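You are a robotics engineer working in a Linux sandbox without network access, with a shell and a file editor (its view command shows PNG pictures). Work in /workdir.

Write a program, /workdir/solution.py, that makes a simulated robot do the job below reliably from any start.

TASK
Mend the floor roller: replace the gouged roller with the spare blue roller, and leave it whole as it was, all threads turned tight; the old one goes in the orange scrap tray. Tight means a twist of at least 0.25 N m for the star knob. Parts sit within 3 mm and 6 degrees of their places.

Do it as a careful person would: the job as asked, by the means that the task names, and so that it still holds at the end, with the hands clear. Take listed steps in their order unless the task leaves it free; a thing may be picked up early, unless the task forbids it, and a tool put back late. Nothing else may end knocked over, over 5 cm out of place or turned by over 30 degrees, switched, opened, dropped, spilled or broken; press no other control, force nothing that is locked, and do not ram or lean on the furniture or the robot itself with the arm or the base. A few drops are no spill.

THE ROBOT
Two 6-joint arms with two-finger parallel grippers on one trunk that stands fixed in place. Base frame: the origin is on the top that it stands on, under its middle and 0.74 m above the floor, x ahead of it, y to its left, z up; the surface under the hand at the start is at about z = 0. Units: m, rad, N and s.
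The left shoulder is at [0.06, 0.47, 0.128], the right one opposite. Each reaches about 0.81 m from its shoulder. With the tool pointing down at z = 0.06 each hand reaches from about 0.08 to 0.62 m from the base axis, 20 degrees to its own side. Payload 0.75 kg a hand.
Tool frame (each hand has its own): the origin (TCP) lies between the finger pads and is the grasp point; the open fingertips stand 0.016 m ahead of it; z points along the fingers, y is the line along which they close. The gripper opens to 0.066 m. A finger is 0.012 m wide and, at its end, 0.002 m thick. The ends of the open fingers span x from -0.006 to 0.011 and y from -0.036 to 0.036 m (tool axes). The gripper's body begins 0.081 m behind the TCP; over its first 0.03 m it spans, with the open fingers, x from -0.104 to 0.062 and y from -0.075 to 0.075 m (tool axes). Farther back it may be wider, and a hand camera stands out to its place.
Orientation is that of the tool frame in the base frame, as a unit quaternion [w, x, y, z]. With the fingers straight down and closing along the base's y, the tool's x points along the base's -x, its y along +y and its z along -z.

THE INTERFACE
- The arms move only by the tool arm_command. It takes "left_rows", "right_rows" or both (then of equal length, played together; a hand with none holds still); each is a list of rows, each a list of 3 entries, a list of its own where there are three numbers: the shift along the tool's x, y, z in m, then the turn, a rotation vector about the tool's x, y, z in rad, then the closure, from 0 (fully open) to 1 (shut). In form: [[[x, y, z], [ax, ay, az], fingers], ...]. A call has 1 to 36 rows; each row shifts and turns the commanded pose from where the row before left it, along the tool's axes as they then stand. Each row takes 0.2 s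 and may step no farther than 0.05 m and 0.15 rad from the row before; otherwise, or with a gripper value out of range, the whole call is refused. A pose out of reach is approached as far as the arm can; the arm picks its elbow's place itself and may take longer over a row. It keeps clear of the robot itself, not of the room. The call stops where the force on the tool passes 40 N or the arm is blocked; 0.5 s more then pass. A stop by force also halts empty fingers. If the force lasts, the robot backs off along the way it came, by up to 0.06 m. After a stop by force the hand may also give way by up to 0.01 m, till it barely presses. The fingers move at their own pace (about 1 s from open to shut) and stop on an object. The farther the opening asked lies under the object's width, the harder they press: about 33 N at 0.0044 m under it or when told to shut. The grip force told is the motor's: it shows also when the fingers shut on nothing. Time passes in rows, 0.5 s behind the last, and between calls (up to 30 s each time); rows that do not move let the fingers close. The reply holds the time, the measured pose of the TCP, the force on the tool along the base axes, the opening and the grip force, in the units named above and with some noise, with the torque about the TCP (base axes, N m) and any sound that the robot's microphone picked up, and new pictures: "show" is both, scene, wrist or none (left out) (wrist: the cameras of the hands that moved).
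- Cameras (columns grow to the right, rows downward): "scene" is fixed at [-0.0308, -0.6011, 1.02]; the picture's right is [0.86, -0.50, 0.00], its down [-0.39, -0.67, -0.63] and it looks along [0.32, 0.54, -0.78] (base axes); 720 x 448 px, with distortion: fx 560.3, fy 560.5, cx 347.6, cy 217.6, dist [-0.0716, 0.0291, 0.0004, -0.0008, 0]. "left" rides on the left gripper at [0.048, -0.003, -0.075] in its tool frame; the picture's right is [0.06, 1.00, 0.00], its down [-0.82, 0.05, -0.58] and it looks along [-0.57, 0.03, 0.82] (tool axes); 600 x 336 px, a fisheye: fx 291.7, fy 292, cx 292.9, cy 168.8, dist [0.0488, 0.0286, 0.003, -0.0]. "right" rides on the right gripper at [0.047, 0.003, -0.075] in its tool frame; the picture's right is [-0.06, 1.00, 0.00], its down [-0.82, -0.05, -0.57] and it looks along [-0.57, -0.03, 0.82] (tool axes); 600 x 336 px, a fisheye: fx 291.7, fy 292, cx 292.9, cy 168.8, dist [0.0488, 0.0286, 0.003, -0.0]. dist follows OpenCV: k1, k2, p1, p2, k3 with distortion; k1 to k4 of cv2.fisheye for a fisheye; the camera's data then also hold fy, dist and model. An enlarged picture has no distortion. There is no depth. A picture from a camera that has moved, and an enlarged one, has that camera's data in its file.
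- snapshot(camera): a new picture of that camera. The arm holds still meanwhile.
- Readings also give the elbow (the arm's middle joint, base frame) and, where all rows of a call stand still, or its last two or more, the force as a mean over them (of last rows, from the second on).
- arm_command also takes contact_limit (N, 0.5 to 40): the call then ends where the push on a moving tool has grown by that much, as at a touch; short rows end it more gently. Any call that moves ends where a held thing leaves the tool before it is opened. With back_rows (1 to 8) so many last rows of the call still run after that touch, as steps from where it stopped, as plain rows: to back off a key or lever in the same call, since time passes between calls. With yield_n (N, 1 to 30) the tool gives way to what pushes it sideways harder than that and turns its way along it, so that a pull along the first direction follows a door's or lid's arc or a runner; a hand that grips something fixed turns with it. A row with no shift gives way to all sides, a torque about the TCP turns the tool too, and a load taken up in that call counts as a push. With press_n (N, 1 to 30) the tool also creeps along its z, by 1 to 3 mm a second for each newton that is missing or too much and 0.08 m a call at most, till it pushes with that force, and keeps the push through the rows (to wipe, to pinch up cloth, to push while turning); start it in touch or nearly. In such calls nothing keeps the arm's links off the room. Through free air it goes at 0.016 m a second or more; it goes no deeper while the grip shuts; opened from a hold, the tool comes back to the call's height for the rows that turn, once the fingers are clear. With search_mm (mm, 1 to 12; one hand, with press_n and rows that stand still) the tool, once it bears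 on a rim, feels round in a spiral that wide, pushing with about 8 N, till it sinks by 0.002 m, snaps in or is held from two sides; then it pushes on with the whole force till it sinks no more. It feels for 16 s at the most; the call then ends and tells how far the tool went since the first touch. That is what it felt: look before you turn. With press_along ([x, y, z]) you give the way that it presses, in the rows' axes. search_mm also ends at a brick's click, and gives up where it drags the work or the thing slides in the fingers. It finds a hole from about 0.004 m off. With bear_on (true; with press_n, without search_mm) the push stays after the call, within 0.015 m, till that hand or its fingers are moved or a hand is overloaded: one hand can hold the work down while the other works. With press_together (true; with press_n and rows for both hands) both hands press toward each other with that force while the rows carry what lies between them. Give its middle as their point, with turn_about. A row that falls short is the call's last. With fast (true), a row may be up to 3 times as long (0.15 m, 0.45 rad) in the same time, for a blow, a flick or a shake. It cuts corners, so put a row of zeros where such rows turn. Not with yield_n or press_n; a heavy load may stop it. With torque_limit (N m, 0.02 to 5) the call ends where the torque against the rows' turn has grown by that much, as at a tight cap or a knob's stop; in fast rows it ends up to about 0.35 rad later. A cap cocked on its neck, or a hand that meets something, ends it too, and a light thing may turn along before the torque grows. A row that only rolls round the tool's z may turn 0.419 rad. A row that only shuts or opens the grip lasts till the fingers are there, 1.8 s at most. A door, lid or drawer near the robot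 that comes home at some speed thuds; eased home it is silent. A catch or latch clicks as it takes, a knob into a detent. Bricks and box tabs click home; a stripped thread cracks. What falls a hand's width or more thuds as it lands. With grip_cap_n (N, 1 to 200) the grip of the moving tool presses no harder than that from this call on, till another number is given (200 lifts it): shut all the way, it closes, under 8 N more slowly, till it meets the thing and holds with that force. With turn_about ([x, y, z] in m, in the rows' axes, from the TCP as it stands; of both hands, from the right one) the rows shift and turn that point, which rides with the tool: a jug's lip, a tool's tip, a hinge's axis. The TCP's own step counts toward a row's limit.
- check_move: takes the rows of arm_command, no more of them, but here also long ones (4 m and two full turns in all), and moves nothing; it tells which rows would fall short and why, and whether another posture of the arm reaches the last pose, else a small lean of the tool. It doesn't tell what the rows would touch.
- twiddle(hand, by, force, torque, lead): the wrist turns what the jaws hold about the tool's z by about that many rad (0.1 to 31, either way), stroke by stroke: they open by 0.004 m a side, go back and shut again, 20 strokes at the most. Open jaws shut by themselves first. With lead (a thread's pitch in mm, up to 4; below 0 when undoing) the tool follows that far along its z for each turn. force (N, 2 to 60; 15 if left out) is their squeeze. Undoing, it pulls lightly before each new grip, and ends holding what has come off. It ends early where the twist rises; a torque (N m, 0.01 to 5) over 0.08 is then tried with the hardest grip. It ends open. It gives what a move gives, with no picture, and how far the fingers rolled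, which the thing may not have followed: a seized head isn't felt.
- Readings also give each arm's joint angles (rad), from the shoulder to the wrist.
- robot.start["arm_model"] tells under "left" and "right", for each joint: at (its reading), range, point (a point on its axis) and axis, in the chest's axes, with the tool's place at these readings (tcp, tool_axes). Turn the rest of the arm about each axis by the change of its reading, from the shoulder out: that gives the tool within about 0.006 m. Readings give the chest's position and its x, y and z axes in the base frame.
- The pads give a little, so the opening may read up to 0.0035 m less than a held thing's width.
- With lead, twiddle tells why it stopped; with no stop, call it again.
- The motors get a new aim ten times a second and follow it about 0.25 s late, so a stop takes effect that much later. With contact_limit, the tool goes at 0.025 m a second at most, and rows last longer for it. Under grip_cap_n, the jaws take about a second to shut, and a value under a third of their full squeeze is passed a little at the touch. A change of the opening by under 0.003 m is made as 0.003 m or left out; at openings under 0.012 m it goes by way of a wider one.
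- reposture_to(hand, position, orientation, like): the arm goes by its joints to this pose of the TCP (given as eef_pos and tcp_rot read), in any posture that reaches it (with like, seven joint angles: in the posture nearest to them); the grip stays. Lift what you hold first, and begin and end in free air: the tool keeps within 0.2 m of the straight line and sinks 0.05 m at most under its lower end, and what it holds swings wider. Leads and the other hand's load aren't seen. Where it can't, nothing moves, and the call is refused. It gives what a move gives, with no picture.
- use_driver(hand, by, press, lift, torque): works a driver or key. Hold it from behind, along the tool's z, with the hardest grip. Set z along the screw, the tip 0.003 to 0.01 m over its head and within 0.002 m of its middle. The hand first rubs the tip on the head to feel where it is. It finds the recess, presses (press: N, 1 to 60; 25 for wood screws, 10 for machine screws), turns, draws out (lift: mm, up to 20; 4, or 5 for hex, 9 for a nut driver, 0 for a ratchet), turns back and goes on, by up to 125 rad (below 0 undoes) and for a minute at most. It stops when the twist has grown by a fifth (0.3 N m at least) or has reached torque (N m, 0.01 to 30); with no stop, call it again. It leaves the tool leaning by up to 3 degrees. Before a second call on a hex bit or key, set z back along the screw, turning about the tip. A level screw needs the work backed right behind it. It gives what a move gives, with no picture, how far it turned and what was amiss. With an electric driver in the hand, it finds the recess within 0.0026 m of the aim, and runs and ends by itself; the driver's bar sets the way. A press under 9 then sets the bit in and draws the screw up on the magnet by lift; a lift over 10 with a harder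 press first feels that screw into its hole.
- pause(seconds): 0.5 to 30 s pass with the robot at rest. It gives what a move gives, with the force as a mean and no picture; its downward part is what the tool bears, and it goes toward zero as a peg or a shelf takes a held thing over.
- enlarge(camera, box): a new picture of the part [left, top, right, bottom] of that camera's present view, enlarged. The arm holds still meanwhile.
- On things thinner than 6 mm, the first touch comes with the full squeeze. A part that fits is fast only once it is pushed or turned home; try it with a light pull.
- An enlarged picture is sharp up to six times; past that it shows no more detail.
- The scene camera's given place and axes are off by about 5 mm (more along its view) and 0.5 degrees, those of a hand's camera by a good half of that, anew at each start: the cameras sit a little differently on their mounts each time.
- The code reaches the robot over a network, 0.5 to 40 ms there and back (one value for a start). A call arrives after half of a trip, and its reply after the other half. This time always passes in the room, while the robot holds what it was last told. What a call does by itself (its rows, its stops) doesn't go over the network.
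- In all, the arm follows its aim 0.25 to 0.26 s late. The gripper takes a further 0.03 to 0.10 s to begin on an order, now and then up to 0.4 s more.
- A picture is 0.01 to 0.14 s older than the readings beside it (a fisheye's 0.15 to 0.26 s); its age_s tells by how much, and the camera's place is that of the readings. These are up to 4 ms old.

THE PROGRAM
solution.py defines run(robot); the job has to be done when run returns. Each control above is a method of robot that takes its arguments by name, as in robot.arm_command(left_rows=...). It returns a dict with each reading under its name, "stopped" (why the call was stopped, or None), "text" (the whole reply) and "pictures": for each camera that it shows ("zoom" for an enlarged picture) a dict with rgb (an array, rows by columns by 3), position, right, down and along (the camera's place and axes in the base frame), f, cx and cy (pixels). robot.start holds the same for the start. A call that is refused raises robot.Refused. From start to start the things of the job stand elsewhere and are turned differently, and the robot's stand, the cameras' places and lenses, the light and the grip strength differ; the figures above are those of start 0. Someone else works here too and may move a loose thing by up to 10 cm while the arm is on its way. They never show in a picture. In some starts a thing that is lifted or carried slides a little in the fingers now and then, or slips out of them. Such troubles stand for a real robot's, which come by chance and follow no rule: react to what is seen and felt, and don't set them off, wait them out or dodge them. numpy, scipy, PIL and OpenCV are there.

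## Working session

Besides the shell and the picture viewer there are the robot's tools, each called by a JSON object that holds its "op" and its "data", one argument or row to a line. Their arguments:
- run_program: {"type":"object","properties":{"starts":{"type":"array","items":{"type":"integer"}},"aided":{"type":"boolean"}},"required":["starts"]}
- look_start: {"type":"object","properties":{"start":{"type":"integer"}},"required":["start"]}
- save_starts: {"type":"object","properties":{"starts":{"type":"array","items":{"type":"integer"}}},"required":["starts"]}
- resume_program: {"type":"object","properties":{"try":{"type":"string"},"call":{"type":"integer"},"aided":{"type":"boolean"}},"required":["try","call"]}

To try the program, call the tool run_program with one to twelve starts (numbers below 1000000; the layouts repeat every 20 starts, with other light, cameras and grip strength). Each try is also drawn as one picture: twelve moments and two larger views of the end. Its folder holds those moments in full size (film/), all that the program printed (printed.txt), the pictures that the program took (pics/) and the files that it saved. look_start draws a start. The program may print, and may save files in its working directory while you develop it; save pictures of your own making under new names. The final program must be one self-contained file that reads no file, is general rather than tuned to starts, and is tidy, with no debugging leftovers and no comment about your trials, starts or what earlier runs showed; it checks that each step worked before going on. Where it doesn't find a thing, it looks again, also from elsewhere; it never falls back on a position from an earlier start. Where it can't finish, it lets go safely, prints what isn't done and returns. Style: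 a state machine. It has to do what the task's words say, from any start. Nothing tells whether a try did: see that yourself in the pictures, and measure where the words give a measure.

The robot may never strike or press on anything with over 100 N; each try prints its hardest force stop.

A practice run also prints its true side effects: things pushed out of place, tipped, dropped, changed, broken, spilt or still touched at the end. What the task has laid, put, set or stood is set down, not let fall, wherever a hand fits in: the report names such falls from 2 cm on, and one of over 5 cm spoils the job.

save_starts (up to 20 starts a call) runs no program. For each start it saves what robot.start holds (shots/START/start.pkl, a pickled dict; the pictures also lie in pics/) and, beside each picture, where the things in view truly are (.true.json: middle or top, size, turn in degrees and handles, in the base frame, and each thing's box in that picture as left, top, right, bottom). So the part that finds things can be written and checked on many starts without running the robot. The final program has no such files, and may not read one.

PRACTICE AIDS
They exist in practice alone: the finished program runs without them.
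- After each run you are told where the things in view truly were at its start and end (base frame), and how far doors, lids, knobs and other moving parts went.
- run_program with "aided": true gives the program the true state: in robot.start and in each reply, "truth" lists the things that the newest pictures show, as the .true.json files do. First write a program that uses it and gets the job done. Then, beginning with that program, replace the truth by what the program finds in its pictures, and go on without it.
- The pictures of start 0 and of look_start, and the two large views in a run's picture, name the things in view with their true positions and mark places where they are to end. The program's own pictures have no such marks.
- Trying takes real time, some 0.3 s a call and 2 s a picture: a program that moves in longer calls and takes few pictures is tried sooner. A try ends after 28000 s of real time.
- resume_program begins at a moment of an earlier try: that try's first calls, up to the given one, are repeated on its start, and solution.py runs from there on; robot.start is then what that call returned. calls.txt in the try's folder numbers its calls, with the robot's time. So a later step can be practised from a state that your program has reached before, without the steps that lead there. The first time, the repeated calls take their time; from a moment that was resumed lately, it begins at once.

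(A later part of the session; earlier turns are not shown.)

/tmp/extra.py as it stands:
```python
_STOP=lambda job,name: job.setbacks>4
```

```bash
cd /workdir && cat src/j_job.py
```

```text
# ---------------------------------------------------------------- the job

SWING = 60 * DEG              # of the hand to either side, as it turns the knob
RISE = 1.25 * MM / 3          # of the knob in one such stroke
THREAD_TOP = 0.2267           # the knob's underside where its thread begins to bite
CLEAR = STUD_TOP + 0.012      # a part's underside when it is clear of the axle
SNUG, TIGHT = 0.3, 0.55       # twists (N m, with the joints' friction) at which the knob is seated, and is left
GOALS = {'table': 'aside', 'tray': 'in the scrap tray', 'axle': 'on the axle'}
TRIES = 6                     # setbacks allowed for each move of a part
STEPS = 220                   # states allowed in all; the job itself takes about 85

# Places of the tool, with heading and tilt, for the left arm; the right arm's are their mirror images.
REST = (0.3, 0.47, 0.36, 180, -10)
LOOKOUTS = [(0.22, 0.32, 0.37, -15, 45), (0.17, 0.17, 0.37, -10, 45)]
MORE_LOOKOUTS = [(0.33, 0.2, 0.37, -25, 45), (0.12, 0.24, 0.37, -20, 30)]


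def station(arm, x, y, z, heading, tilt):
    side = arm.chain.side
    return pose((x, side * y, z), tool_axes(side * heading * DEG, tilt * DEG))


class Job:
    """A state machine: each state is a method that does one step, checks it, and gives the next state."""

    def __init__(self, robot):
        self.robot = robot
        self.site = site = Workplace(robot)
        self.moves = [(site.knob, 'table'), (site.plate, 'table'), (site.roller, 'table'), (site.spacer, 'table'),
                      (site.gouged, 'tray'), (site.spare, 'axle'), (site.spacer, 'axle'), (site.roller, 'axle'),
                      (site.plate, 'axle'), (site.knob, 'axle')]
        self.arm = site.arms[1]
        self.grip = self.target = None    # the tool's pose in the part's frame, and the frame that the part is to get
        self.surveyed = self.given_up = False
        self.setbacks, self.steps = 0, STEPS

    @property
    def part(self):
        return self.moves[0][0]

    @property
    def goal(self):
        return self.moves[0][1]

    def run(self, state):
        while state:
            self.steps -= 1
            if self.steps < 0 or self.setbacks > TRIES:
                state = self.give_up
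            try:
                state = state()
            except (Setback, self.robot.Refused) as trouble:
                print('Setback in %s: %s' % (state.__name__, trouble))
                self.setbacks += 1
                state = self.recover if self.moves else self.give_up

    # ------------------------------------------------------------ getting about

    def travel(self, target, rest=2):
        arm = self.arm
        balls = hand_balls(arm.opening)
        if arm.load:
            balls = np.vstack([balls, load_balls(arm.load.kind, arm.hold)])
        arm.get_in_step()
        arm.follow(route(arm, target, balls, self.site.obstacles()), rest)

    def retire(self):
        self.travel(station(self.arm, *REST), 0)

    def use(self, arm):
        """One arm works at a time; the other waits over its own base."""
        if arm is not self.arm:
            self.retire()
            self.arm = arm

    def look_round(self, lookouts):
        views = []
        for lookout in lookouts:
            self.travel(station(self.arm, *lookout))
            views.append(self.site.overview(self.arm))
        return views

    def look_down_on(self, place, height):
        """Brings the hand's camera over a place, and tells whether that is in reach."""
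        arm, obstacles, best = self.arm, self.site.obstacles(), (30.0, None)
        for heading, (back, tilt) in itertools.product(np.arange(0, 360, 20) * DEG, ((0.05, 40), (0.11, 50))):
            tool = placed(*place, 0, heading) @ pose((-back, 0, height), tool_axes(0, tilt * DEG))
            cost = strain(arm, [tool], hand_balls(OPEN), obstacles)
            if cost < best[0]:
                best = min(best, (cost + 5 * back + 0.3 * np.linalg.norm(arm.posture(tool) - arm.q), tool), key=FIRST)
        if best[1] is not None:
            self.travel(best[1])
        return best[1] is not None

    def held_height(self):
        return (inverse(self.site.jig) @ self.arm.tool @ self.arm.hold)[2, 3]

    def holding(self, kind):
        return abs(self.arm.opening - kind.width + 0.001) < 0.004 and self.arm.squeeze > 10

    # ------------------------------------------------------------ states: finding things

    def begin(self):
        for arm in self.site.arms:
            arm.reposture(arm.posture(station(arm, *REST)))
        return self.survey

    def survey(self):
        """Looks over the table from both hands, and finds the jig, the tray and the spare."""
        site = self.site
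        views = [site.overview()]
        for arm in site.arms[::-1]:
            self.use(arm)
            views += self.look_round(LOOKOUTS + MORE_LOOKOUTS * (self.setbacks > 0))
            if not site.sight_fingers(arm):
                raise Setback('the fingers do not show in the %s camera' % arm.name)
            for place in [site.jig[:2, 3]] if site.jig_found else find_stacks(views):
                if not self.look_down_on(place, 0.34):
                    continue
                if not site.jig_found:
                    site.discover_jig(arm, place)
                if site.jig_found and site.sight_jig(arm) and site.sight_jig(arm):
                    break
            else:
                raise Setback('the floor roller does not show')
        site.tray = find_tray(views)
        if site.tray is None:
            raise Setback('the scrap tray does not show')
        spares = find_loose(views, ROLLERS, MIDDLE & ~site.taken(0.015))
        if not spares:
            raise Setback('the spare roller does not show')
        site.spare.where, site.spare.frame = 'table', placed(*spares[0])
        site.chart(views)
        self.surveyed, self.setbacks = True, 0
        return self.plan

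    def search(self):
        """Looks for a part that is not where it was: first round its last place, then all over the table."""
        site, part = self.site, self.part
        last = part.frame[:2, 3]
        part.where, part.kind = 'unknown', part.kinds[0]
        views = []
        for arm, lookouts in ((self.arm, None), (self.arm, LOOKOUTS), (site.arms[self.arm is site.arms[0]], LOOKOUTS)):
            self.use(arm)
            if lookouts:
                views += self.look_round(lookouts + MORE_LOOKOUTS)
            else:
                self.look_down_on(last, 0.3)
                views += [site.overview(arm), site.overview()]
            if self.goal == 'tray' and find_tray(views) is not None:
                site.tray = find_tray(views)
            for place in find_loose(views, part.kind, ~site.taken(0.005, ['tray'])):
                if self.look_down_on(place, 0.2) and site.sight_stray(arm, part, place):
                    return self.check if part.where == self.goal else self.plan
        raise Setback('the %s does not show' % part.name)

    # ------------------------------------------------------------ states: planning

    def easiest(self, arm, kind, grip, where, frames, obstacles, near):
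        """Of frames that the part may have, the one at which the arm handles it best: its cost, it, and the posture.
        Postures close to `near` are liked, as they make the carrying short."""
        best = math.inf, None, None
        steps = [np.eye(4), placed(0, 0, kind.standoff)]
        if where == 'axle':
            steps += [placed(0, 0, CLEAR - self.part.seat, yaw) for yaw in ((-SWING, SWING) if kind is KNOBS else (0,))]
        for frame in frames:
            if where != 'axle' or abs(yaw_of(frame)) <= kind.leeway:
                poses = [self.site.absolute(where, frame) @ step @ grip for step in steps]
                cost = strain(arm, poses, hand_balls(kind.opening), obstacles)
                if cost < best[0]:
                    q = arm.posture(poses[0])
                    cost += 0.03 * np.mean([arm.posture(tool)[5] ** 2 for tool in poses])
                    cost += 0 if near is None else 0.06 * np.sum((q - near) ** 2)
                    best = min(best, (cost, frame, q), key=FIRST)
        return best

    def easiest_take(self, arm, grip, near=None):
        part = self.part
        obstacles = self.site.obstacles([part, part.where])
        frames = [part.frame @ turn for turn in part.kind.turns]
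        as_it_was = self.easiest(arm, part.kind, grip, part.where, frames[:1], obstacles, near)
        if part is self.site.plate and as_it_was[0] < 20:
            return as_it_was
        return self.easiest(arm, part.kind, grip, part.where, frames, obstacles, near)

    def easiest_put(self, arm, kind, grip, near):
        site, part = self.site, self.part
        obstacles = site.obstacles([part, self.goal])
        if self.goal != 'table':
            middle = placed(0, 0, part.seat) if self.goal == 'axle' else shifted(site.tray, UP * TRAY_FLOOR)
            return self.easiest(arm, kind, grip, self.goal, [middle @ turn for turn in turns(36)], obstacles, near)
        margin = obstacles.away[..., 0] - kind.radius
        free = MIDDLE & (GRID[..., 0] > 0.03) & (margin > 0.03) & (mean_under(site.bare, stamp((0, 0, 0, 0.05))) > 0.97)
        free &= np.linalg.norm(GRID - arm.chain.shoulder[:2], axis=-1) > 0.25
        costs = np.linalg.norm(GRID - site.jig[:2, 3], axis=-1) / 0.25 + (np.maximum(0.08 - margin, 0) / 0.04) ** 2
        costs += np.maximum(0.05 - arm.chain.side * (GRID[..., 1] - site.jig[1, 3]), 0) / 0.1
        if site.spare.where == 'table' and part is not site.spare:
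            costs += (np.maximum(0.17 - np.linalg.norm(GRID - site.spare.frame[:2, 3], axis=-1), 0) / 0.06) ** 2
        best = math.inf, None, None
        for place in itertools.islice(peaks(-costs - 100 * ~free, -50, 0.025), 60):
            if costs[cell_of(place)] < best[0]:
                frames = [placed(*place) @ turn @ pose(-kind.middle * [1, 1, 0]) for turn in turns(12)]
                cost, frame, q = self.easiest(arm, kind, grip, 'table', frames, obstacles, near)
                best = min(best, (cost + costs[cell_of(place)], frame, q), key=FIRST)
        return best

    def retarget(self):
        """Chooses anew how the part in the hand is put down, and gives the cost of that."""
        cost, self.target, _ = self.easiest_put(self.arm, self.part.kind, inverse(self.arm.hold), self.arm.q)
        return cost

    def plan(self):
        """Chooses the arm for the next move, and how it takes the part and puts it down."""
        part, best = self.part, (math.inf,)
        if part.kind.tipped and self.goal == 'axle':
            self.moves.insert(0, (part, 'table'))
        kind, righting = part.kind.righted
        for arm, grip in itertools.product(self.site.arms, part.kind.grasps):
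            take, _, near = self.easiest_take(arm, grip)
            if take < best[0]:
                put, target, near = self.easiest_put(arm, kind, inverse(righting) @ grip, near)
                take, frame, _ = self.easiest_take(arm, grip, near)
                best = min(best, (take + put + 0.7 * (arm is not self.arm), arm, frame, grip, target), key=FIRST)
        if best[0] == math.inf:
            raise Setback('no arm can move the %s' % part.name)
        _, arm, part.frame, self.grip, self.target = best
        if part.handler is not arm:
            part.doubt = max(part.doubt, 0.008)
        self.use(arm)
        return self.find

    # ------------------------------------------------------------ states: taking a part

    def find(self):
        """Looks at the part from just above, till it is where the hand expects it."""
        site, arm, part = self.site, self.arm, self.part
        arm.width = part.kind.opening
        for _ in range(3):
            self.travel(shifted(site.spot(part), UP * part.kind.standoff) @ self.grip)
            before = inverse(arm.tool) @ site.spot(part)
            if part.where == 'axle':
                view = site.sight_jig(arm)
                if not view:
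                    raise Setback('the floor roller does not show')
                if part is site.knob:
                    self.sight_knob()
            elif not site.sight_resting(arm, part):
                return self.search
            if np.linalg.norm(difference(before, inverse(arm.tool) @ site.spot(part))[:3]) < 0.005:
                return self.grasp
        raise Setback('the %s does not stay in one place' % part.name)

    def sight_knob(self):
        knob = self.site.knob
        found = self.site.sight_seated(self.arm, knob)
        if found is None:
            raise Setback('the knob does not show on its stud')
        knob.frame = placed(0, 0, found[2, 3], yaw_of(found))

    def grasp(self):
        site, arm, part = self.site, self.arm, self.part
        tool = site.spot(part) @ self.grip
        arm.move(shifted(tool, UP * 0.008), 0.012)
        arm.settle(shifted(tool, UP * 0.008), 1.5 * MM, tries=2)
        arm.move(tool, 0.004, free=False)
        if np.linalg.norm(arm.tool[:3, 3] - tool[:3, 3]) > 0.004:
            raise Setback('the fingers do not get round the %s' % part.name)
        arm.grip(0.0)
        if not self.holding(part.kind):
            raise Setback('the fingers have not caught the %s' % part.name)
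        if part is site.knob and part.where == 'axle':
            return self.screw if self.goal == 'axle' else self.unscrew
        self.take_up(site.spot(part))
        return self.lift

    def take_up(self, frame):
        """Notes that the part is in the hand, which has drawn it to the middle between the fingers."""
        arm, part = self.arm, self.part
        part.kind, righting = part.kind.righted
        arm.load, arm.hold = part, inverse(arm.tool) @ frame @ righting
        arm.hold[1, 3] -= carry(arm.hold, part.kind.middle)[1]
        part.where, part.frame = 'hand', frame

    def over_axle(self):
        return np.linalg.norm((inverse(self.site.jig) @ self.arm.tool @ self.arm.hold)[:2, 3]) < 0.015

    def lift(self):
        arm = self.arm
        rise = max(CLEAR + 0.003 - self.held_height(), 0.005) if self.over_axle() else 0.03
        arm.follow(climb(arm, arm.tool, arm.tool[2, 3] + rise, 0.012))
        if not self.holding(self.part.kind) or self.over_axle() and self.held_height() < STUD_TOP + 0.004:
            raise Setback('the %s has not come up' % self.part.name)
        return self.bring

    # ------------------------------------------------------------ states: putting a part

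    def tool_for(self, height, shift=(0, 0, 0), yaw=0.0):
        """The tool's pose with the held part over its target, its underside at a height."""
        frame = self.target @ placed(0, 0, height - self.target[2, 3], yaw)
        return shifted(self.site.absolute(self.goal, frame), shift) @ inverse(self.arm.hold)

    def bring(self):
        """Carries the part to just above its target, and looks at how it lies in the hand."""
        site, arm = self.site, self.arm
        if self.target is None:
            raise Setback('there is no place in reach for the %s' % self.part.name)
        self.travel(self.tool_for(CLEAR if self.goal == 'axle' else 0.045))
        if not site.sight_load(arm):
            raise Setback('the %s does not show in the hand' % self.part.name)
        if self.goal != 'axle':
            return self.search_tray if self.goal == 'tray' and not site.tray_in_place(arm) else self.set_down
        site.sight_jig(arm)
        return self.thread_on

    def search_tray(self):
        """Finds the tray where it has been moved to; if this arm cannot reach it, the roller is set aside first."""
        site = self.site
        views = self.look_round(LOOKOUTS + MORE_LOOKOUTS) + [site.overview()]
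        tray = find_tray(views)
        if tray is None:
            raise Setback('the scrap tray does not show')
        site.tray = tray
        self.setbacks += 1
        if self.retarget() > 20:
            self.moves.insert(0, (self.part, 'table'))
            self.retarget()
        return self.bring

    def set_down(self):
        """Lowers the part till the table or the tray bears it."""
        arm, floor = self.arm, self.target[2, 3]
        arm.move(self.tool_for(floor + 0.012), 0.012)
        for height in floor - np.arange(0.002, 0.02, 0.004):
            arm.move(self.tool_for(height), 0.004, free=False)
            reached = (arm.tool @ arm.hold)[2, 3]
            if reached > floor + 0.011:
                raise Setback('something is in the way of the %s' % self.part.name)
            if reached > height + 0.0025:
                return self.release
        raise Setback('the %s finds nothing to stand on' % self.part.name)

    def thread_on(self):
        """Lowers the part over the stud and down to its seat; the knob only as far as its thread."""
        arm, part = self.arm, self.part
        arm.settle(self.tool_for(CLEAR - 0.002), 2 * MM, arm.hold[:3, 3], 2)
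        self.hover(STUD_TOP + 0.004)
        if part is self.site.knob:
            return self.start_thread
        for rim in part.kind.rims:
            self.pass_rim(rim)
        arm.move(self.tool_for(part.seat + 0.003), 0.01, free=False)
        arm.move(self.tool_for(part.seat - 0.002), 0.003, free=False)
        if abs(self.held_height() - part.seat) > 0.003:
            raise Setback('the %s does not get down to its seat' % part.name)
        return self.release

    def hover(self, height, shift=(0, 0, 0), yaw=0.0):
        """Holds the part exactly over the axle, or a given bit off it."""
        arm, tool, free = self.arm, self.tool_for(height, shift, yaw), height > STUD_TOP
        arm.move(tool, 0.004, free=free)
        arm.settle(tool, 0.8 * MM, arm.hold[:3, 3], free=free)

    def pass_rim(self, rim):
        """Lowers the part past an edge that it may catch on; where it does, tries again a little to each side."""
        for attempt, aside in enumerate(1.3 * MM * np.array([(0, 0), (0, 0), (0, 1), (0, -1), (1, 0), (-1, 0)])):
            offset = {'yaw': (aside[0] + aside[1]) / PIN_X} if rim == PIN_TOP else {'shift': (*aside, 0)}
            if attempt or self.held_height() > rim + 0.008:
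                self.hover(rim + 0.003, **offset)
            self.arm.move(self.tool_for(rim - 0.007, **offset), 0.003, free=False)
            if self.held_height() < rim - 0.0043:
                return
        raise Setback('the %s does not go over the axle' % self.part.name)

    def release(self):
        """Lets go of the part and draws the hand up."""
        site, arm, part = self.site, self.arm, self.part
        if arm.load:
            frame = arm.tool @ arm.hold
            part.frame = self.target if self.goal == 'axle' else placed(*frame[:3, 3], yaw_of(frame))
            part.where, part.doubt, part.handler, arm.load = self.goal, 0.002, arm, None
        arm.follow([arm.q, part.kind.opening], free=False)
        arm.move(shifted(arm.tool, UP * part.kind.standoff), 0.012, rest=2)
        return self.check

    def check(self):
        """Looks whether the part is where it belongs."""
        site, arm, part = self.site, self.arm, self.part
        if self.goal == 'axle':
            found = site.sight_seated(arm, part) if site.sight_jig(arm) else None
            if found is None or np.linalg.norm(found[:3, 3] - [0, 0, part.seat]) > 0.003:
                raise Setback('the %s does not show on its seat' % part.name)
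        elif not site.sight_resting(arm, part):
            return self.search
        elif part.kind.tipped and self.goal == 'table':
            return self.plan
        self.moves.pop(0)
        self.setbacks = 0
        return self.plan if self.moves else self.finish

    # ------------------------------------------------------------ states: the knob

    def arc(self, yaws, heights, step, hold=None):
        """Tool poses that turn the knob between two yaws while its underside goes between two heights."""
        grasp = KNOB_GRASP if hold is None else inverse(hold)
        yaws = yaws[0], yaws[0] + wrap(yaws[1] - yaws[0])
        count = max(1, math.ceil(abs(yaws[1] - yaws[0]) / step))
        return [self.site.jig @ placed(0, 0, z, yaw) @ grasp
                for yaw, z in np.linspace((yaws[0], heights[0]), (yaws[1], heights[1]), count + 1)[1:]]

    def knob_pose(self, yaw, height):
        return self.site.jig @ placed(0, 0, height, yaw) @ KNOB_GRASP

    def hand_yaw(self):
        return yaw_of(inverse(self.site.jig) @ self.arm.tool @ inverse(KNOB_GRASP))

    def go_back(self, end, begin, height, rest=0):
        """Lets go of the knob and turns the hand back for another stroke."""
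        poses = [self.knob_pose(end, height)] * 2 + [KNOBS.opening] + self.arc((end, begin), (height, height), 17 * DEG)
        self.arm.follow(self.arm.postures(poses), rest, free=False, fast=True)

    def unscrew(self):
        """Turns the knob stroke by stroke, pulling lightly, till it comes away."""
        arm, knob = self.arm, self.site.knob
        middle, gives = yaw_of(knob.frame), []
        begin, end = middle, middle + SWING
        for _ in range(30):
            height = min(knob.frame[2, 3] + RISE * (end - begin) / (2 * SWING), THREAD_TOP + 0.001)
            poses = self.arc((begin, end), (knob.frame[2, 3], height + 0.006), 17 * DEG)
            arm.follow(arm.postures([0.0] + poses), 1, free=False, fast=True)
            knob.frame = placed(0, 0, height, middle)
            if not self.holding(KNOBS):
                raise Setback('the fingers have lost the knob')
            gives.append(arm.tool[2, 3] - self.knob_pose(end, height)[2, 3])
            if len(gives) == 1 and height > knob.seat + 0.003 or gives[-1] > np.median(gives) + 0.0025 or height > THREAD_TOP:
                before = arm.tool[2, 3]
                arm.move(self.knob_pose(end, height + 0.013), 0.004, free=False)
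                if arm.tool[2, 3] - before > 0.004:
                    self.take_up(arm.tool @ inverse(KNOB_GRASP))
                    arm.follow(arm.postures(self.arc((end, middle), (CLEAR, CLEAR), 8 * DEG)))
                    return self.lift
            begin = middle - SWING
            self.go_back(end, begin, height)
        raise Setback('the knob does not come off')

    def start_thread(self):
        """Presses the knob lightly on its stud and gives it its first stroke."""
        arm, knob = self.arm, self.site.knob
        middle = yaw_of(self.target)
        arm.move(self.tool_for(THREAD_TOP - 0.003), 0.003, free=False)
        poses = self.arc((middle, middle - SWING), (THREAD_TOP - 0.003,) * 2, 8 * DEG, arm.hold)
        arm.follow(arm.postures(poses), free=False)
        if self.held_height() > THREAD_TOP + 0.002:
            raise Setback('the knob does not go over its stud')
        knob.where, knob.frame, arm.load = 'axle', placed(0, 0, THREAD_TOP, middle), None
        self.go_back(middle - SWING, middle, THREAD_TOP, 2)
        self.sight_knob()
        return self.screw

    def screw(self):
        """Turns the knob down stroke by stroke; the last ones are slow and end where it is seated."""
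        arm, knob = self.arm, self.site.knob
        middle = yaw_of(knob.frame)
        begin, end = middle, middle - SWING
        for stroke in range(1, 40):
            height = knob.frame[2, 3]
            near = height < knob.seat + 0.002
            poses = self.arc((begin, end), (height, height - 0.002), (6 if near else 17) * DEG)
            if near:
                arm.grip(0.0)
                if arm.drive(arm.postures(poses), torque_limit=SNUG):
                    knob.frame = placed(0, 0, knob.seat, middle)
                    self.go_back(self.hand_yaw(), middle, knob.seat)
                    return self.tighten
            else:
                arm.follow(arm.postures([0.0] + poses), free=False, fast=True)
            if not self.holding(KNOBS):
                raise Setback('the fingers have lost the knob')
            knob.frame = placed(0, 0, max(height - RISE, knob.seat), middle)
            begin = middle + SWING
            self.go_back(end, begin, knob.frame[2, 3], 2 * (stroke % 3 == 0))
            if stroke % 3 == 0:
                self.sight_knob()
        raise Setback('the knob does not get down to the plate')

    def tighten(self):
        """Turns the knob on in small steps till it resists enough; it is tight once a fresh grip hardly turns it."""
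        arm, knob = self.arm, self.site.knob
        middle = yaw_of(knob.frame)
        for _ in range(8):
            arm.get_in_step()
            arm.settle(self.knob_pose(middle, knob.seat), tries=2)
            arm.grip(0.0)
            for tool in self.arc((middle, middle - SWING), (knob.seat, knob.seat), 2.5 * DEG):
                arm.follow(arm.postures([tool]), free=False)
                twist = min(arm.moment @ UP, -arm.moment @ arm.tool[:3, 2])
                if twist > TIGHT:
                    break
            if not self.holding(KNOBS):
                raise Setback('the fingers have lost the knob')
            end = self.hand_yaw()
            self.go_back(end, middle, knob.seat)
            if twist > TIGHT and wrap(middle - end) < 7 * DEG:
                return self.release
        raise Setback('the knob does not get tight')

    # ------------------------------------------------------------ states: setbacks and the end

    def recover(self):
        """After a setback: goes on with a part that is still in the hand, or else frees the hand and looks anew."""
        site, arm, part = self.site, self.arm, self.part
        if not self.surveyed:
            return self.survey
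        if arm.load and self.holding(part.kind):
            if self.goal == 'axle' and self.setbacks % 3 == 0:
                self.moves.insert(0, (part, 'table'))
            elif self.goal == 'table' and self.target is not None:
                site.bare &= ~footprint(part.kind.outline, self.target)
            self.retarget()
            return self.lift
        if arm.load:
            part.where, part.frame, arm.load = 'unknown', arm.tool @ arm.hold, None
        arm.follow([arm.q, part.kind.opening] + climb(arm, arm.tool, arm.tool[2, 3] + 0.04), free=False)
        near_jig = np.linalg.norm(site.spot(part)[:2, 3] - site.jig[:2, 3]) < 0.05
        return self.search_axle if near_jig else self.search if part.where == 'unknown' else self.plan

    def search_axle(self):
        """Looks whether the part is on the axle, on its seat or caught higher up."""
        site, arm, part = self.site, self.arm, self.part
        self.look_down_on(site.jig[:2, 3], 0.33)
        view = site.sight_jig(arm, part)
        if not view:
            raise Setback('the floor roller does not show')
        last, yaw, part.kind = site.spot(part), yaw_of(part.frame) * (part.where == 'axle'), part.kinds[0]
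        for height in (part.seat,) + (part.kind.rims or (THREAD_TOP,)):
            part.where, part.frame = 'axle', placed(0, 0, height, yaw)
            found = site.sight_seated(arm, part, view)
            if found is not None:
                part.frame = placed(0, 0, found[2, 3], yaw_of(found)) if part is site.knob else part.frame
                seated = self.goal == 'axle' and height == part.seat and part is not site.knob
                return self.check if seated else self.plan
        part.where, part.frame = 'unknown', last
        return self.search

    def give_up(self):
        """Tells what is not done, and sets down what is in the hand."""
        arm, first = self.arm, not self.given_up
        if first:
            print('Not done: %s.' % '; '.join('putting the %s %s' % (part.name, GOALS[goal]) for part, goal in self.moves))
            self.given_up, self.setbacks, self.steps = True, TRIES - 2, 15
        if arm.load and first:
            self.moves = [(arm.load, 'table')]
            if self.retarget() < math.inf:
                return self.lift
        with contextlib.suppress(Setback, self.robot.Refused):
            if arm.load:
                arm.drive(climb(arm, pose((*arm.tool[:2, 3], 0), arm.tool[:3, :3]), arm.tool[2, 3])[::-1], contact_limit=20)
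                arm.load = None
            arm.drive([arm.q, OPEN] + climb(arm, arm.tool, 0.3))
            self.retire()

    def finish(self):
        self.retire()
        if not self.given_up:
            print('The floor roller is mended.')


def run(robot):
    job = Job(robot)
    job.run(job.begin)
```

```bash
cd /workdir && cat dev/debug.py dev/build.sh dev/mk.sh; tail -5 solution.py
```

```text
# ---- development hooks
import pickle as _pickle, time as _time
_LIMIT=3000;_T0=_time.time();_LOG=open('log.txt','w',buffering=1);_N=[0];_TRUTH={};_CALLS=[0];_INJECT=[];_QUIET=[]
np.set_printoptions(suppress=True,linewidth=220,precision=4)
def log(*a): print('[%d]'%_CALLS[0],*a,file=_LOG)
class _Spy:
    def __init__(s,r): s._r=r;s.start=r.start;s.Refused=r.Refused
    def __getattr__(s,k):
        f=getattr(s._r,k)
        def g(**kw):
            _CALLS[0]+=1
            if _time.time()-_T0>_LIMIT or _CALLS[0]>1500: raise RuntimeError('dev watchdog')
            cut=None
            if k=='arm_command' and _INJECT:
                key=next(x for x in kw if x.endswith('_rows'));rows=kw[key];cut=int(_INJECT.pop()*(len(rows)-3))
                kw[key]=rows[:cut]+[[a,b,max(0,1-(_JOB[0].arm.opening+0.012)/OPEN)] for a,b,c in rows[cut:cut+4]]
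            r=f(**kw)
            if cut is not None: r=dict(r);r['stopped']='injected drop at row %d of %d'%(cut,len(rows))
            if 'truth' in r and _JOB and _JOB[0].moves and _JOB[0].part.where=='unknown':
                n={'side plate':'side plate bar','outer roller':'blue roller','spacer':'nylon spacer','spare roller':'spare blue roller'}.get(_JOB[0].part.name,_JOB[0].part.name)
                for t in r['truth']:
                    if t['name']==n and not 0.045<t['centre'][2]<0.085: log('   TRUTH',{a:b for a,b in t.items() if a not in ('box','handles')})
            if 'truth' in r: _TRUTH.update({(t['name'],round(t['centre'][2],2) if t['name'] in ('blue roller','spacer') else 0):t for t in r['truth']})
            extra=[l for l in r['text'].split('\n') if not l.startswith(('left_','right_','chest','t:','left joints','right joints')) and 'times; it has' not in l]
            if extra or r['stopped']: log('   reply',k,r.get('t'),r['stopped'],extra)
            return r
        return g
def _draw(view,items,gamma=0.7):
    im=np.ascontiguousarray((255*(view.rgb[:,:,::-1]/255.)**gamma).astype(np.uint8))
    for shape,frame,others in items:
        o=Outline(view,shape,frame,others)
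        if len(o.points)==0: continue
        px,n,_=o.lay(frame);off,st=o.match(px,n,1.2)
        for p,d,s in zip(px,off,st):
            cv2.circle(im,tuple(int(round(v*16)) for v in p),16,(0,255,0) if abs(d)<1.2 and s>0.4 else (0,0,255),-1,cv2.LINE_AA,4)
    return im
_locate=locate
def locate(view,shape,prior,covariance,others=(),**kw):
    f=_locate(view,shape,prior,covariance,others,**kw);_N[0]+=1
    if _QUIET and covariance[0,0]+covariance[1,1]+covariance[2,2]>1e-4: return f
    name=next((k for k,v in globals().items() if v is shape),'fingers' if len(shape)==4 else 'jig')
    d=difference(prior,f.frame)
    log('   fit',_N[0],name,'score %.2f n %d'%(f.score,f.count),'moved',(d[:3]*1e3).round(1),(d[3:]/DEG).round(1))
    im=_draw(view,[(shape,f.frame,others)]);cv2.putText(im,'%d c%d %s %.2f'%(_N[0],_CALLS[0],name,f.score),(5,20),0,0.7,(0,255,255),2)
    cv2.imwrite('fit%03d.jpg'%_N[0],im,[1,85])
    return f
def rep(a,tag='',target=None,point=(0,0,0)):
    T=a.tool;s=''
    if target is not None: s='miss %s %s'%(((carry(T,point)-carry(target,point))*1e3).round(1),(spin_vector(T[:3,:3]@target[:3,:3].T)/DEG).round(1))
    log(tag,a.name,'t',a.reply['t'],'tcp',(T[:3,3]*1e3).round(1),s,'lead',((a.aim-a.q)*1e3).round(0),'F',a.force,'M',a.moment,'w %.1f g %.0f'%(a.opening*1e3,a.squeeze))
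_play=Arm.play
def _p(a,aims,rest=0,**o):
    r=_play(a,aims,rest,**o)
    last=[x for x in aims if not np.isscalar(x)]
    import sys;f=sys._getframe(1)
    while f and not isinstance(f.f_locals.get('self'),Job): f=f.f_back
    T=a.tool;W=getattr(a,'_want',None);s=''
    if W is not None and last:
        W=a.chain.forward(W+a.offsets);s='miss %s %s'%(((T[:3,3]-W[:3,3])*1e3).round(1),(spin_vector(T[:3,:3]@W[:3,:3].T)/DEG).round(1))
    if a.load and _JOB: s+=' held %s'%((inverse(_JOB[0].site.jig)@T@a.hold)[:3,3]*1e3).round(1)
    log(' ',f.f_code.co_name if f else '',a.name[0],len(aims),'t %.0f'%a.reply['t'],(T[:3,3]*1e3).round(0),s,'lead',((a.aim-a.q)*1e3).round(0),'F',a.force.round(0),'Mz',a.moment[2],'t6 %.2f'%(-a.moment@T[:3,2]),'w %.1f g %.0f'%(a.opening*1e3,a.squeeze))
    return r
Arm.play=_p
_FL=open('fric.txt','w',buffering=1)
_learn=Friction.learn
def _l(f,q,way,laden,lead):
    import sys;a=sys._getframe(1).f_locals['self']
    print(f.chain.side,int(laden),_CALLS[0],len(sys._getframe(1).f_locals['postures']),*q.round(4),*way.astype(int),*(lead*1e3).round(2),*((lead-f.lead(q,way,laden))*1e3).round(2),*((a.q-a._want)*1e3).round(2),file=_FL)
    _learn(f,q,way,laden,lead)
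Friction.learn=_l
_gis=Arm.get_in_step
def _g(a):
    q,t,l=a.q.copy(),a.reply['t'],a.aim-a.q;was=a.in_step;_gis(a)
    log('   sync',was,'dt %.1f'%(a.reply['t']-t),'moved',((a.q-q)*1e3).round(0),a.reply['stopped'])
Arm.get_in_step=_g
_upd=Calibration.update
def _u(c,arm,predict,fit,floor):
    frame,sl=c.slopes(predict);s=difference(frame,fit.frame)
    log('   chi2 %.0f'%(s@np.linalg.solve(sl@c.covariance@sl.T+np.linalg.inv(fit.information+np.eye(6))+floor,s)));_upd(c,arm,predict,fit,floor)
Calibration.update=_u
_drive=Arm.drive
def _d(a,postures,rest=0,**o):
    a._want=([x for x in postures if not np.isscalar(x)] or [None])[-1]
    return _drive(a,postures,rest,**o)
Arm.drive=_d
_JOB=[];_KINDS={'R':ROLLERS,'S':SPACERS,'P':PLATES,'K':KNOBS,**{'k%d'%i:k for i,k in enumerate(KINDS) if k.tipped}}
class _P(_pickle.Pickler):
    def persistent_id(s,o):
        if isinstance(o,_Spy): return 'robot'
        if isinstance(o,Kind): return next(k for k,v in _KINDS.items() if v is o)
        if isinstance(o,View): return 'lens'+next(a.name for a in _JOB[0].site.arms if a.lens is o)
        if isinstance(o,type) and globals().get(o.__name__) is o and o.__name__[0].isupper(): return 'cls'+o.__name__
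        if isinstance(o,dict) and 'text' in o and 't' in o: return 'reply'
def _dump(job,name):
    import io,zlib;b=io.BytesIO()
    lens={a.name:{k:v for k,v in vars(a.lens).items() if k not in ('rgb','log')} for a in job.site.arms}
    _P(b).dump(job);_pickle.dump((name,_CALLS[0],_N[0],lens,zlib.compress(b.getvalue())),open('s%03d_%s.pkl'%(_CALLS[0],name),'wb'))
def _load(blob,robot):
    import io,zlib
    name,_CALLS[0],_N[0],lens,z=_pickle.loads(blob)
    class U(_pickle.Unpickler):
        def persistent_load(s,k):
            if k=='robot': return robot
            if k=='reply': return robot.start
            if k.startswith('cls'): return globals()[k[3:]]
            if k.startswith('lens'): v=View.__new__(View);vars(v).update(lens[k[4:]]);return v
            return _KINDS[k]
    return U(io.BytesIO(zlib.decompress(z))).load(),name
def _wrap(name):
    f=getattr(Job,name)
    def g(job):
        if name in ('check','search_axle','plan','bring','find','grasp','thread_on','screw','recover','search','start_thread','tighten'):
            try: _dump(job,name)
            except Exception as e: log('dump failed',repr(e))
        if _time.time()-_T0>_LIMIT: raise RuntimeError('dev watchdog')
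        log('==',name,*([job.part.name,'->',job.goal] if job.moves else []),job.arm.name,'t %.0f'%max(a.reply.get('t',0) for a in job.site.arms),'cpu %.0f'%_time.process_time())
        if _STOP and _STOP(job,name): print('dev stop at',name);return None
        if name=='bring' and _DROP and _DROP(job): _INJECT.append(_RNG.random())
        try: r=f(job)
        except Exception as e: log('   !!',repr(e));raise
        if name in ('survey',): log('   jig',job.site.calibration.place,'tray',job.site.tray[:2,3],'spare',job.site.spare.frame[:2,3],'err',[(a.errors[:6]/DEG).round(1) for a in job.site.arms])
        if name=='plan' and job.moves: log('   take',job.part.frame[:3,3],'%.0f'%(yaw_of(job.part.frame)/DEG),'put',job.target[:3,3],'%.0f'%(yaw_of(job.target)/DEG),job.arm.name,'tipped',job.part.kind.tipped)
        if job.arm.load and name in ('bring','grasp'): d=difference(inverse(job.part.kind.grasps[0]),job.arm.hold);log('   hold',(d[:3]*1e3).round(1),(d[3:]/DEG).round(1))
        return r
    g.__name__=name;setattr(Job,name,g)
for _n in 'begin survey search plan find grasp lift bring set_down thread_on release check unscrew start_thread screw tighten recover finish give_up search_axle search_tray right_up'.split():
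    if hasattr(Job,_n): _wrap(_n)
_seated=Workplace.sight_seated
def _ss(site,arm,part,*a,**k):
    r=_seated(site,arm,part,*a,**k)
    if r is not None: log('   seated',part.name,(r[:3,3]*1e3).round(1),'tilt',(r[:2,2]/DEG).round(1),'yaw %.0f'%(yaw_of(r)/DEG))
    return r
Workplace.sight_seated=_ss
_DROP=globals().get('_DROP');_RNG=np.random.default_rng()
_stray=Workplace.sight_stray
def _st(site,arm,part,place):
    _dump(_JOB[0],'stray');_QUIET.append(1)
    try: r=_stray(site,arm,part,place)
    finally: _QUIET.pop()
    log('   stray at',place,r,*([part.frame[:3,3],'%.0f'%(yaw_of(part.frame)/DEG),'tipped',part.kind.tipped] if r else []));return r
Workplace.sight_stray=_st
_STOP=globals().get('_STOP');_RESUME=globals().get('_RESUME')
def run(robot):
    t=_time.time();robot=_Spy(robot)
    try:
        if _RESUME:
            import base64;job,name=_load(base64.b64decode(_RESUME),robot)
        else: job,name=Job(robot),'begin'
        _JOB[:]=[job];job.run(getattr(job,name))
    except Exception as e:
        import traceback; log(traceback.format_exc()); print('CRASH',repr(e)[:200],[(f.name,f.lineno) for f in traceback.extract_tb(e.__traceback__)][-3:])
    finally: print('real %.0f s, calls %d'%(_time.time()-t,_CALLS[0]))
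#!/bin/bash
# build.sh [extra main file] : dev build ; build.sh final : clean build
cd /workdir
if [ "$1" = final ]; then cat src/*.py > solution.py
elif [ -n "$1" ]; then cat src/*.py "$@" dev/debug.py > solution.py
else cat src/*.py dev/debug.py > solution.py; fi
python3 -m py_compile solution.py && wc -l solution.py
#!/bin/bash
# mk.sh [stop-expression of job,name] [resume pickle]
cd /workdir; : > /tmp/extra.py
[ -n "$1" ] && echo "_STOP=lambda job,name: $1" >> /tmp/extra.py
[ -n "$2" ] && echo "_RESUME='$(base64 -w0 $2)'" >> /tmp/extra.py
dev/build.sh /tmp/extra.py
        else: job,name=Job(robot),'begin'
        _JOB[:]=[job];job.run(getattr(job,name))
    except Exception as e:
        import traceback; log(traceback.format_exc()); print('CRASH',repr(e)[:200],[(f.name,f.lineno) for f in traceback.extract_tb(e.__traceback__)][-3:])
    finally: print('real %.0f s, calls %d'%(_time.time()-t,_CALLS[0]))
```

```bash
cd /workdir && cat src/i_place.py src/g_parts.py
```

```text
# ---------------------------------------------------------------- what is known of the workplace

# Outlines and heights, in the jig's frame, of its board, the axle with its rollers, the post and the handle.
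JIG_BLOCKS = [((-0.045, 0.2, 0.05, 0), 0.02), ((0, 0, 0, 0.025), 0.23), ((0.03, 0.06, 0.02, 0), 0.225),
              ((0.035, 0.315, 0.03, 0), 0.135)]
MAST_BLOCKS = [((0, 0, 0, 0.045), 0.09), ((-0.03, -0.005, 0, 0.02), 0.17), ((-0.1, -0.035, 0, 0.02), 0.39)]
ARM_BASE = (-0.1, 0.0, 0, 0.09), 0.15
JIG_EXTENT = np.vstack([block((-0.045, 0.2), (-0.05, 0.05), (0,)), block((-0.025, 0.058), (-0.025, 0.025), (STUD_TOP,))])
FOUND = 0.4    # the least share of an outline that lies on edges where the thing is truly there


class Workplace:
    """The arms, the parts and the table, with the looks that keep the knowledge of them up to date."""

    def __init__(self, robot):
        self.robot = robot
        self.arms = [Arm(robot, 'left'), Arm(robot, 'right')]
        self.calibration = Calibration(self.arms)
        self.knob = Part('star knob', KNOBS, 0.219)
        self.plate = Part('side plate', PLATES, POST_TOP)
        self.roller = Part('outer roller', ROLLERS, 0.152)
        self.spacer = Part('spacer', SPACERS, 0.144)
        self.gouged = Part('gouged roller', ROLLERS, 0.086)
        self.spare = Part('spare roller', ROLLERS, 0.086, 'unknown')
        self.parts = [self.knob, self.plate, self.roller, self.spacer, self.gouged, self.spare]
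        for part in self.parts:
            part.frame = placed(0, 0, part.seat)
        self.tray = None
        self.jig_found = False
        self.foreign = np.full(GRID.shape[:2], 0.27)
        self.bare = np.zeros(GRID.shape[:2], bool)

    @property
    def jig(self):
        return self.calibration.jig

    def absolute(self, where, frame):
        """Frames on the axle are kept in the jig's axes, all others in the base frame."""
        return self.jig @ frame if where == 'axle' else frame

    def spot(self, part):
        return self.absolute(part.where, part.frame)

    def blocks(self, without=()):
        """Outline, frame and height of each known thing on the table."""
        out = [(outline, np.eye(4), top) for outline, top in MAST_BLOCKS]
        out += [(ARM_BASE[0], pose(arm.chain.shoulder), ARM_BASE[1]) for arm in self.arms]
        if self.jig_found and 'axle' not in without:
            out += [(outline, self.jig, top) for outline, top in JIG_BLOCKS]
            out += [(KNOBS.outline, self.jig, self.knob.frame[2, 3] + KNOBS.height)] * (self.knob.where == 'axle')
        if self.tray is not None and 'tray' not in without:
            out.append((TRAY, self.tray, TRAY_RIM))
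        return out + [(part.kind.outline, part.frame, part.kind.height + 0.004) for part in self.parts
                      if part.where in ('table', 'tray') and part not in without]

    def taken(self, margin, without=()):
        return np.any([footprint(outline, frame, margin) for outline, frame, _ in self.blocks(without)], axis=0)

    def ground(self, place):
        """What bears a thing at a place, and at what height."""
        if footprint(TRAY, self.tray, 0.0, place):
            return 'tray', TRAY_FLOOR
        return 'table', BOARD_TOP * footprint(JIG_BLOCKS[0][0], self.jig, 0.0, place)

    def obstacles(self, without=()):
        heights = self.foreign.copy()
        for outline, frame, top in self.blocks(without):
            heights = np.maximum(heights, footprint(outline, frame, CELL / 2) * top)
        return Obstacles(heights)

    def chart(self, views):
        """Notes where the table is bare, and the heights of what is none of the known things."""
        self.bare = bare_table(views)
        self.foreign = relief(views) * ~self.taken(0.03)

    # ------------------------------------------------------------ pictures

    def covers(self, arm, load=True):
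        """What rides with a hand's camera and may hide things from it."""
        back = inverse(arm.mount)
        out = [(finger_shape(arm.opening), back, 1 * MM)]
        return out + [(arm.load.kind.shape, back @ arm.hold @ arm.load.kind.lie, 1.5 * MM)] if arm.load and load else out

    def overview(self, arm=None):
        """A wide picture from a hand, or else from the scene camera."""
        name = arm.name if arm else 'scene'
        view = View(self.robot.snapshot(camera=name)['pictures'][name])
        if not arm:
            return Overview(view, lambda: view.told)
        q = arm.q.copy()
        return Overview(view, lambda: arm.chain.forward(q + arm.errors[:6]) @ arm.mount,
                        [(shape, frame, 4 * MM) for shape, frame, _ in self.covers(arm)])

    def close_up(self, arm, points, margin=25):
        pixels = arm.lens.project(carry(inverse(arm.camera), points))
        low = np.clip(pixels.min(axis=0) - margin, 0, arm.lens.size - 60)
        high = np.clip(pixels.max(axis=0) + margin, low + 60, arm.lens.size)
        return View(self.robot.enlarge(camera=arm.name, box=[int(v) for v in (*low, *high)])['pictures']['zoom'])

    def assembly(self, without=None):
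        """The roller's frame with the parts that are on its axle."""
        return FRAME + [solid for part in self.parts if part.where == 'axle' and part is not without
                        for solid in moved(part.kind.shape, part.frame, part is not self.knob)]

    # ------------------------------------------------------------ looks

    def sight_fingers(self, arm):
        """Finds where the camera sits on its hand."""
        shape = finger_shape(arm.opening)
        tips = np.vstack([shape[0].corners[:4], shape[2].corners[:4], [-0.015, 0, -0.02]])
        view = self.close_up(arm, carry(arm.tool, tips))
        frame, covariance = self.calibration.expect(lambda: inverse(arm.mount))
        fit = locate(view, shape, frame, 2 * covariance + spread(0.3 * MM, 0.05 * DEG))
        if fit.score > FOUND:
            self.calibration.update(arm, lambda: inverse(arm.mount), fit, spread(0.2 * MM, 0.1 * DEG))
        return fit.score > FOUND

    def tray_in_place(self, arm):
        view = self.overview(arm)
        astray = view.shows('orange', 0.02) & ~footprint(TRAY, self.tray, 0.02)
        return np.sum(astray | view.shows('bare', 0.02) & footprint(TRAY, self.tray, -0.02)) * CELL ** 2 < 0.0008

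    def fit_jig(self, arm, view, without=None):
        """Seeks the jig where it is expected, and then leaning about its top, which a fit may match alone."""
        shape, covers = self.assembly(without), self.covers(arm)
        frame, covariance = self.calibration.expect(lambda: inverse(arm.camera) @ self.jig)
        fit = locate(view, shape, frame, 2 * covariance + spread(1 * MM, 0.2 * DEG), covers)
        if fit.score < 0.7:
            other = locate(view, shape, fit.frame, spread(3 * MM, 3 * DEG, (0, 0, 0.2)), covers)
            return other if other.score > fit.score + 0.04 else fit
        return fit

    def adopt_jig(self, arm, fit):
        self.calibration.update(arm, lambda: inverse(arm.camera) @ self.jig, fit,
                                spread(0.15 * MM, 0.05 * DEG, (0, 0, 0.2)))

    def sight_jig(self, arm, without=None):
        """Renews the arm's calibration by the jig; gives the picture, or None where the jig does not show in it."""
        self.calibration.age(arm)
        view = self.close_up(arm, carry(self.jig, JIG_EXTENT), 12)
        fit = self.fit_jig(arm, view, without)
        if fit.score < FOUND:
            return None
        self.adopt_jig(arm, fit)
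        return view

    def discover_jig(self, arm, place):
        """Looks for the jig near a place, whichever way its handle points."""
        self.calibration.place[:2] = place
        view, best = self.close_up(arm, carry(placed(*place), block((-0.2, 0.2), (-0.2, 0.2), (0,)))), (Fit(None), 0.0)
        for yaw in sorted(np.arange(-175, 180, 25) * DEG, key=abs):
            self.calibration.place[3] = yaw
            best = max(best, (self.fit_jig(arm, view), yaw), key=lambda pair: pair[0].score)
            if best[0].score > 0.55:
                break
        self.jig_found = best[0].score > 0.45
        if self.jig_found:
            self.calibration.place[3] = best[1]
            self.adopt_jig(arm, best[0])

    def picture_of(self, arm, kind, frame, doubt):
        return self.close_up(arm, np.vstack([shift + carry(frame @ kind.lie, kind.corners)
                                             for shift in block((-2, 2), (-2, 2), (0,)) * doubt]))

    def fit_part(self, arm, view, part, kind, frame, covariance):
        """The score and the frame of the best fit of a part that is expected to lie as `kind`, near `frame`."""
        back, own = inverse(arm.camera), adjoint(inverse(kind.lie))
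        others = self.covers(arm, part is not arm.load) + [(self.assembly(part), back @ self.jig, -0.3 * MM)]
        rolls, slack = ((0, -20, 20), 7 * DEG) if part is self.knob else ((0,), 1e-4)
        prior, covariance = back @ frame @ kind.lie, own @ covariance @ own.T + spread(0, (0, 0, slack))
        fit = max((locate(view, kind.shape, prior @ placed(0, 0, 0, roll * DEG), covariance, others) for roll in rolls), key=SCORE)
        unroll = placed(0, 0, 0, -yaw_of(inverse(prior) @ fit.frame) * (kind.tipped > 0 or part is arm.load is self.knob))
        return fit.score, arm.camera @ fit.frame @ unroll @ inverse(kind.lie)

    def fit_resting(self, arm, view, part, kind, frame, doubt):
        """The same for a part that rests on the table or in the tray."""
        yaw = min(3 * DEG + 15 * doubt, 12 * DEG) * (kind is PLATES or kind.tipped > 0)
        lean = 2 * DEG if kind.tipped else 0.7 * DEG
        score, found = self.fit_part(arm, view, part, kind, frame, spread([doubt, doubt, 0.5 * MM + 0.3 * doubt], [lean, lean, yaw]))
        return score, placed(*found[:3, 3], yaw_of(found))

    def sight_resting(self, arm, part):
        """Renews the frame of a part on the table or in the tray, and tells whether it is there."""
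        view = self.picture_of(arm, part.kind, part.frame, part.doubt)
        score, frame = self.fit_resting(arm, view, part, part.kind, part.frame, part.doubt)
        if score > FOUND:
            part.frame, part.doubt = frame, 0.002
        return score > FOUND

    def sight_stray(self, arm, part, place):
        """Tells whether a lost part is near a place, lying any way, and notes how."""
        middle = placed(*place, self.ground(place)[1])
        view = self.picture_of(arm, part.kinds[0], middle, 0.018)
        fits = []
        for kind in part.kinds:
            count = 1 if len(kind.turns) > 2 else 12
            for turn in turns(count)[:math.ceil(count / len(kind.turns))]:
                frame = middle @ turn @ pose(-kind.middle * [1, 1, 0])
                fits.append((*self.fit_resting(arm, view, part, kind, frame, 0.01), kind))
        fits = [(*self.fit_resting(arm, view, part, kind, frame, 0.003), kind)
                for _, frame, kind in sorted(fits, key=FIRST)[-4:]]
        score, frame, kind = max(fits, key=FIRST)
        place = carry(frame, kind.middle)[:2]
        if score < FOUND or any(other.where in ('table', 'tray') and footprint(other.kind.outline, other.frame, 0.005, place)
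                                for other in self.parts):
            return False
        part.where, part.kind, part.frame, part.doubt = self.ground(place)[0], kind, frame, 0.006
        return True

    def sight_seated(self, arm, part, view=None):
        """The frame in the jig's axes of a part on the axle, or None."""
        frame, lifted = self.jig @ part.frame, 2 * MM if part is self.knob else 1 * MM
        score, found = self.fit_part(arm, view or self.picture_of(arm, part.kind, frame, 1 * MM), part, part.kind, frame,
                                     spread([1 * MM, 1 * MM, lifted], [DEG, DEG, 0.5 * DEG]))
        return inverse(self.jig) @ found if score > FOUND else None

    def sight_load(self, arm):
        """Renews how the part in the hand lies between the fingers, and tells whether it shows there."""
        kind, frame = arm.load.kind, arm.tool @ arm.hold
        pinch = carry(inverse(arm.hold), (0, 0, 0.012))
        score, found = self.fit_part(arm, self.picture_of(arm, kind, frame, 3 * MM), arm.load, kind, frame,
                                     spread([3 * MM, 0.7 * MM, 3 * MM], [0.7 * DEG, 4 * DEG, DEG * (kind is PLATES)], pinch))
        if score > FOUND:
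            arm.hold = inverse(arm.tool) @ found
        return score > FOUND


# ---------------------------------------------------------------- the loose parts

def grasp_pose(heading, tilt, tool_point, part_point):
    """The tool's pose in a part's frame, with a point of the tool on a point of the part."""
    return pose(part_point, tool_axes(heading * DEG, tilt * DEG)) @ pose(-np.asarray(tool_point, float))


def turns(count):
    return [placed(0, 0, 0, 2 * math.pi * k / count) for k in range(count)]


@dataclasses.dataclass(eq=False)
class Kind:
    """A sort of part as it lies one way; its frame is level, on what bears it."""
    shape: list
    height: float
    outline: tuple        # seen from above, as `footprint` takes it
    width: float          # between the fingers
    opening: float        # of the fingers on their way to it
    standoff: float       # the hand's height over its grasp while it looks at it
    grasps: list          # poses of the tool to take it by
    turns: list           # frames, in its own, that give the same body
    leeway: float = 0.0   # how far the hand's heading may be from the handle's while the part is on the axle
    rims: tuple = ()      # heights at which it may catch on its way down the axle
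    tipped: float = 0.0   # the angle by which it has fallen over
    then: 'Kind' = None   # how one that has fallen over is put down next

    @property
    def middle(self):
        return np.array([(self.outline[0] + self.outline[1]) / 2, 0, self.height / 2])

    @property
    def radius(self):
        return math.hypot((self.outline[1] - self.outline[0]) / 2 + self.outline[3], self.outline[2])

    def corners(self):
        return np.vstack([solid.corners for solid in self.shape])

    def lie(self):
        """The pose of the shape in the frame."""
        turned = pose(rotation=spin((0, self.tipped * DEG, 0)))
        x, _, z = carry(turned, self.corners).T
        return shifted(turned, (-(x.min() + x.max()) / 2, 0, -z.min())) if self.tipped else turned

    @property
    def righted(self):
        """The kind as which it is put down, with that kind's frame in this one's."""
        then = self.then or self
        return then, self.lie @ inverse(then.lie)


def fallen(then, tipped, count, pinch, depth):
    """A part that has fallen over. The hand takes it leaning one way, and sets it down leaning the other way."""
    kind = dataclasses.replace(then, tipped=tipped, then=then, turns=turns(count), standoff=0.06,
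                               opening=min(then.width + 0.016, OPEN))
    x, y, z = carry(kind.lie, kind.corners).max(axis=0)
    kind.outline, kind.height = (-x, x, y, 0), z
    half = (tipped - then.tipped) / 2
    kind.grasps = [grasp_pose(heading, tilt - 8, (0.0035, 0, depth), carry(kind.lie, (0, 0, pinch)))
                   for heading, tilt in ((0, -half), (180, half))]
    return kind


KNOB_GRASP = grasp_pose(180, -15, (0, 0, 0), (0, 0, 0.0225))
ROLLERS = Kind(ROLLER, 0.058, (0, 0, 0, 0.025), 0.05, OPEN, 0.07,
               [grasp_pose(0, 50, (0.003, 0, 0.008), (0, 0, 0.045))], turns(36), 31 * DEG, (STUD_TOP, POST_TOP))
SPACERS = Kind(SPACER, 0.008, (0, 0, 0, 0.019), 0.038, 0.046, 0.045,
               [grasp_pose(180, -20, (0.0055, 0, 0.016), (0, 0, 0.0023))], turns(36), 21 * DEG, (STUD_TOP, POST_TOP))
PLATES = Kind(PLATE, 0.008, (-0.016, 0.058, 0.016, 0), 0.032, 0.046, 0.055,
              [grasp_pose(0, 30, (-0.0011, 0, 0.016), (0.02, 0, 0.0015))],
              [np.eye(4), placed(PIN_X, 0, 0, math.pi)], 5 * DEG, (STUD_TOP, PIN_TOP))
KNOBS = Kind(KNOB, 0.028, (0, 0, 0, 0.02), 0.038, 0.05, 0.045, [KNOB_GRASP], turns(6), math.pi)
KNOBS_ON_EDGE = fallen(KNOBS, 90, 1, 0.021, 0.01)
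KINDS = [ROLLERS, fallen(ROLLERS, 90, 2, 0.043, 0.008), SPACERS, fallen(SPACERS, 90, 2, 0.007, 0.013), PLATES,
         KNOBS, fallen(KNOBS, 54, 1, 0.021, 0.01), KNOBS_ON_EDGE, fallen(KNOBS_ON_EDGE, 180, 12, 0.019, 0.013)]


@dataclasses.dataclass(eq=False)
class Part:
    name: str
    kind: Kind
    seat: float                 # the height of its underside on the axle
    where: str = 'axle'         # or 'table', 'tray', 'hand', 'unknown'
    frame: np.ndarray = None    # on the axle in the jig's axes, else in the base frame
    doubt: float = 0.012        # how far it may be from that frame
    handler: Arm = None         # the arm that put it there

    @property
    def kinds(self):
        """The ways it can lie, the upright one first."""
        return [kind for kind in KINDS if kind.shape is self.kind.shape]
```

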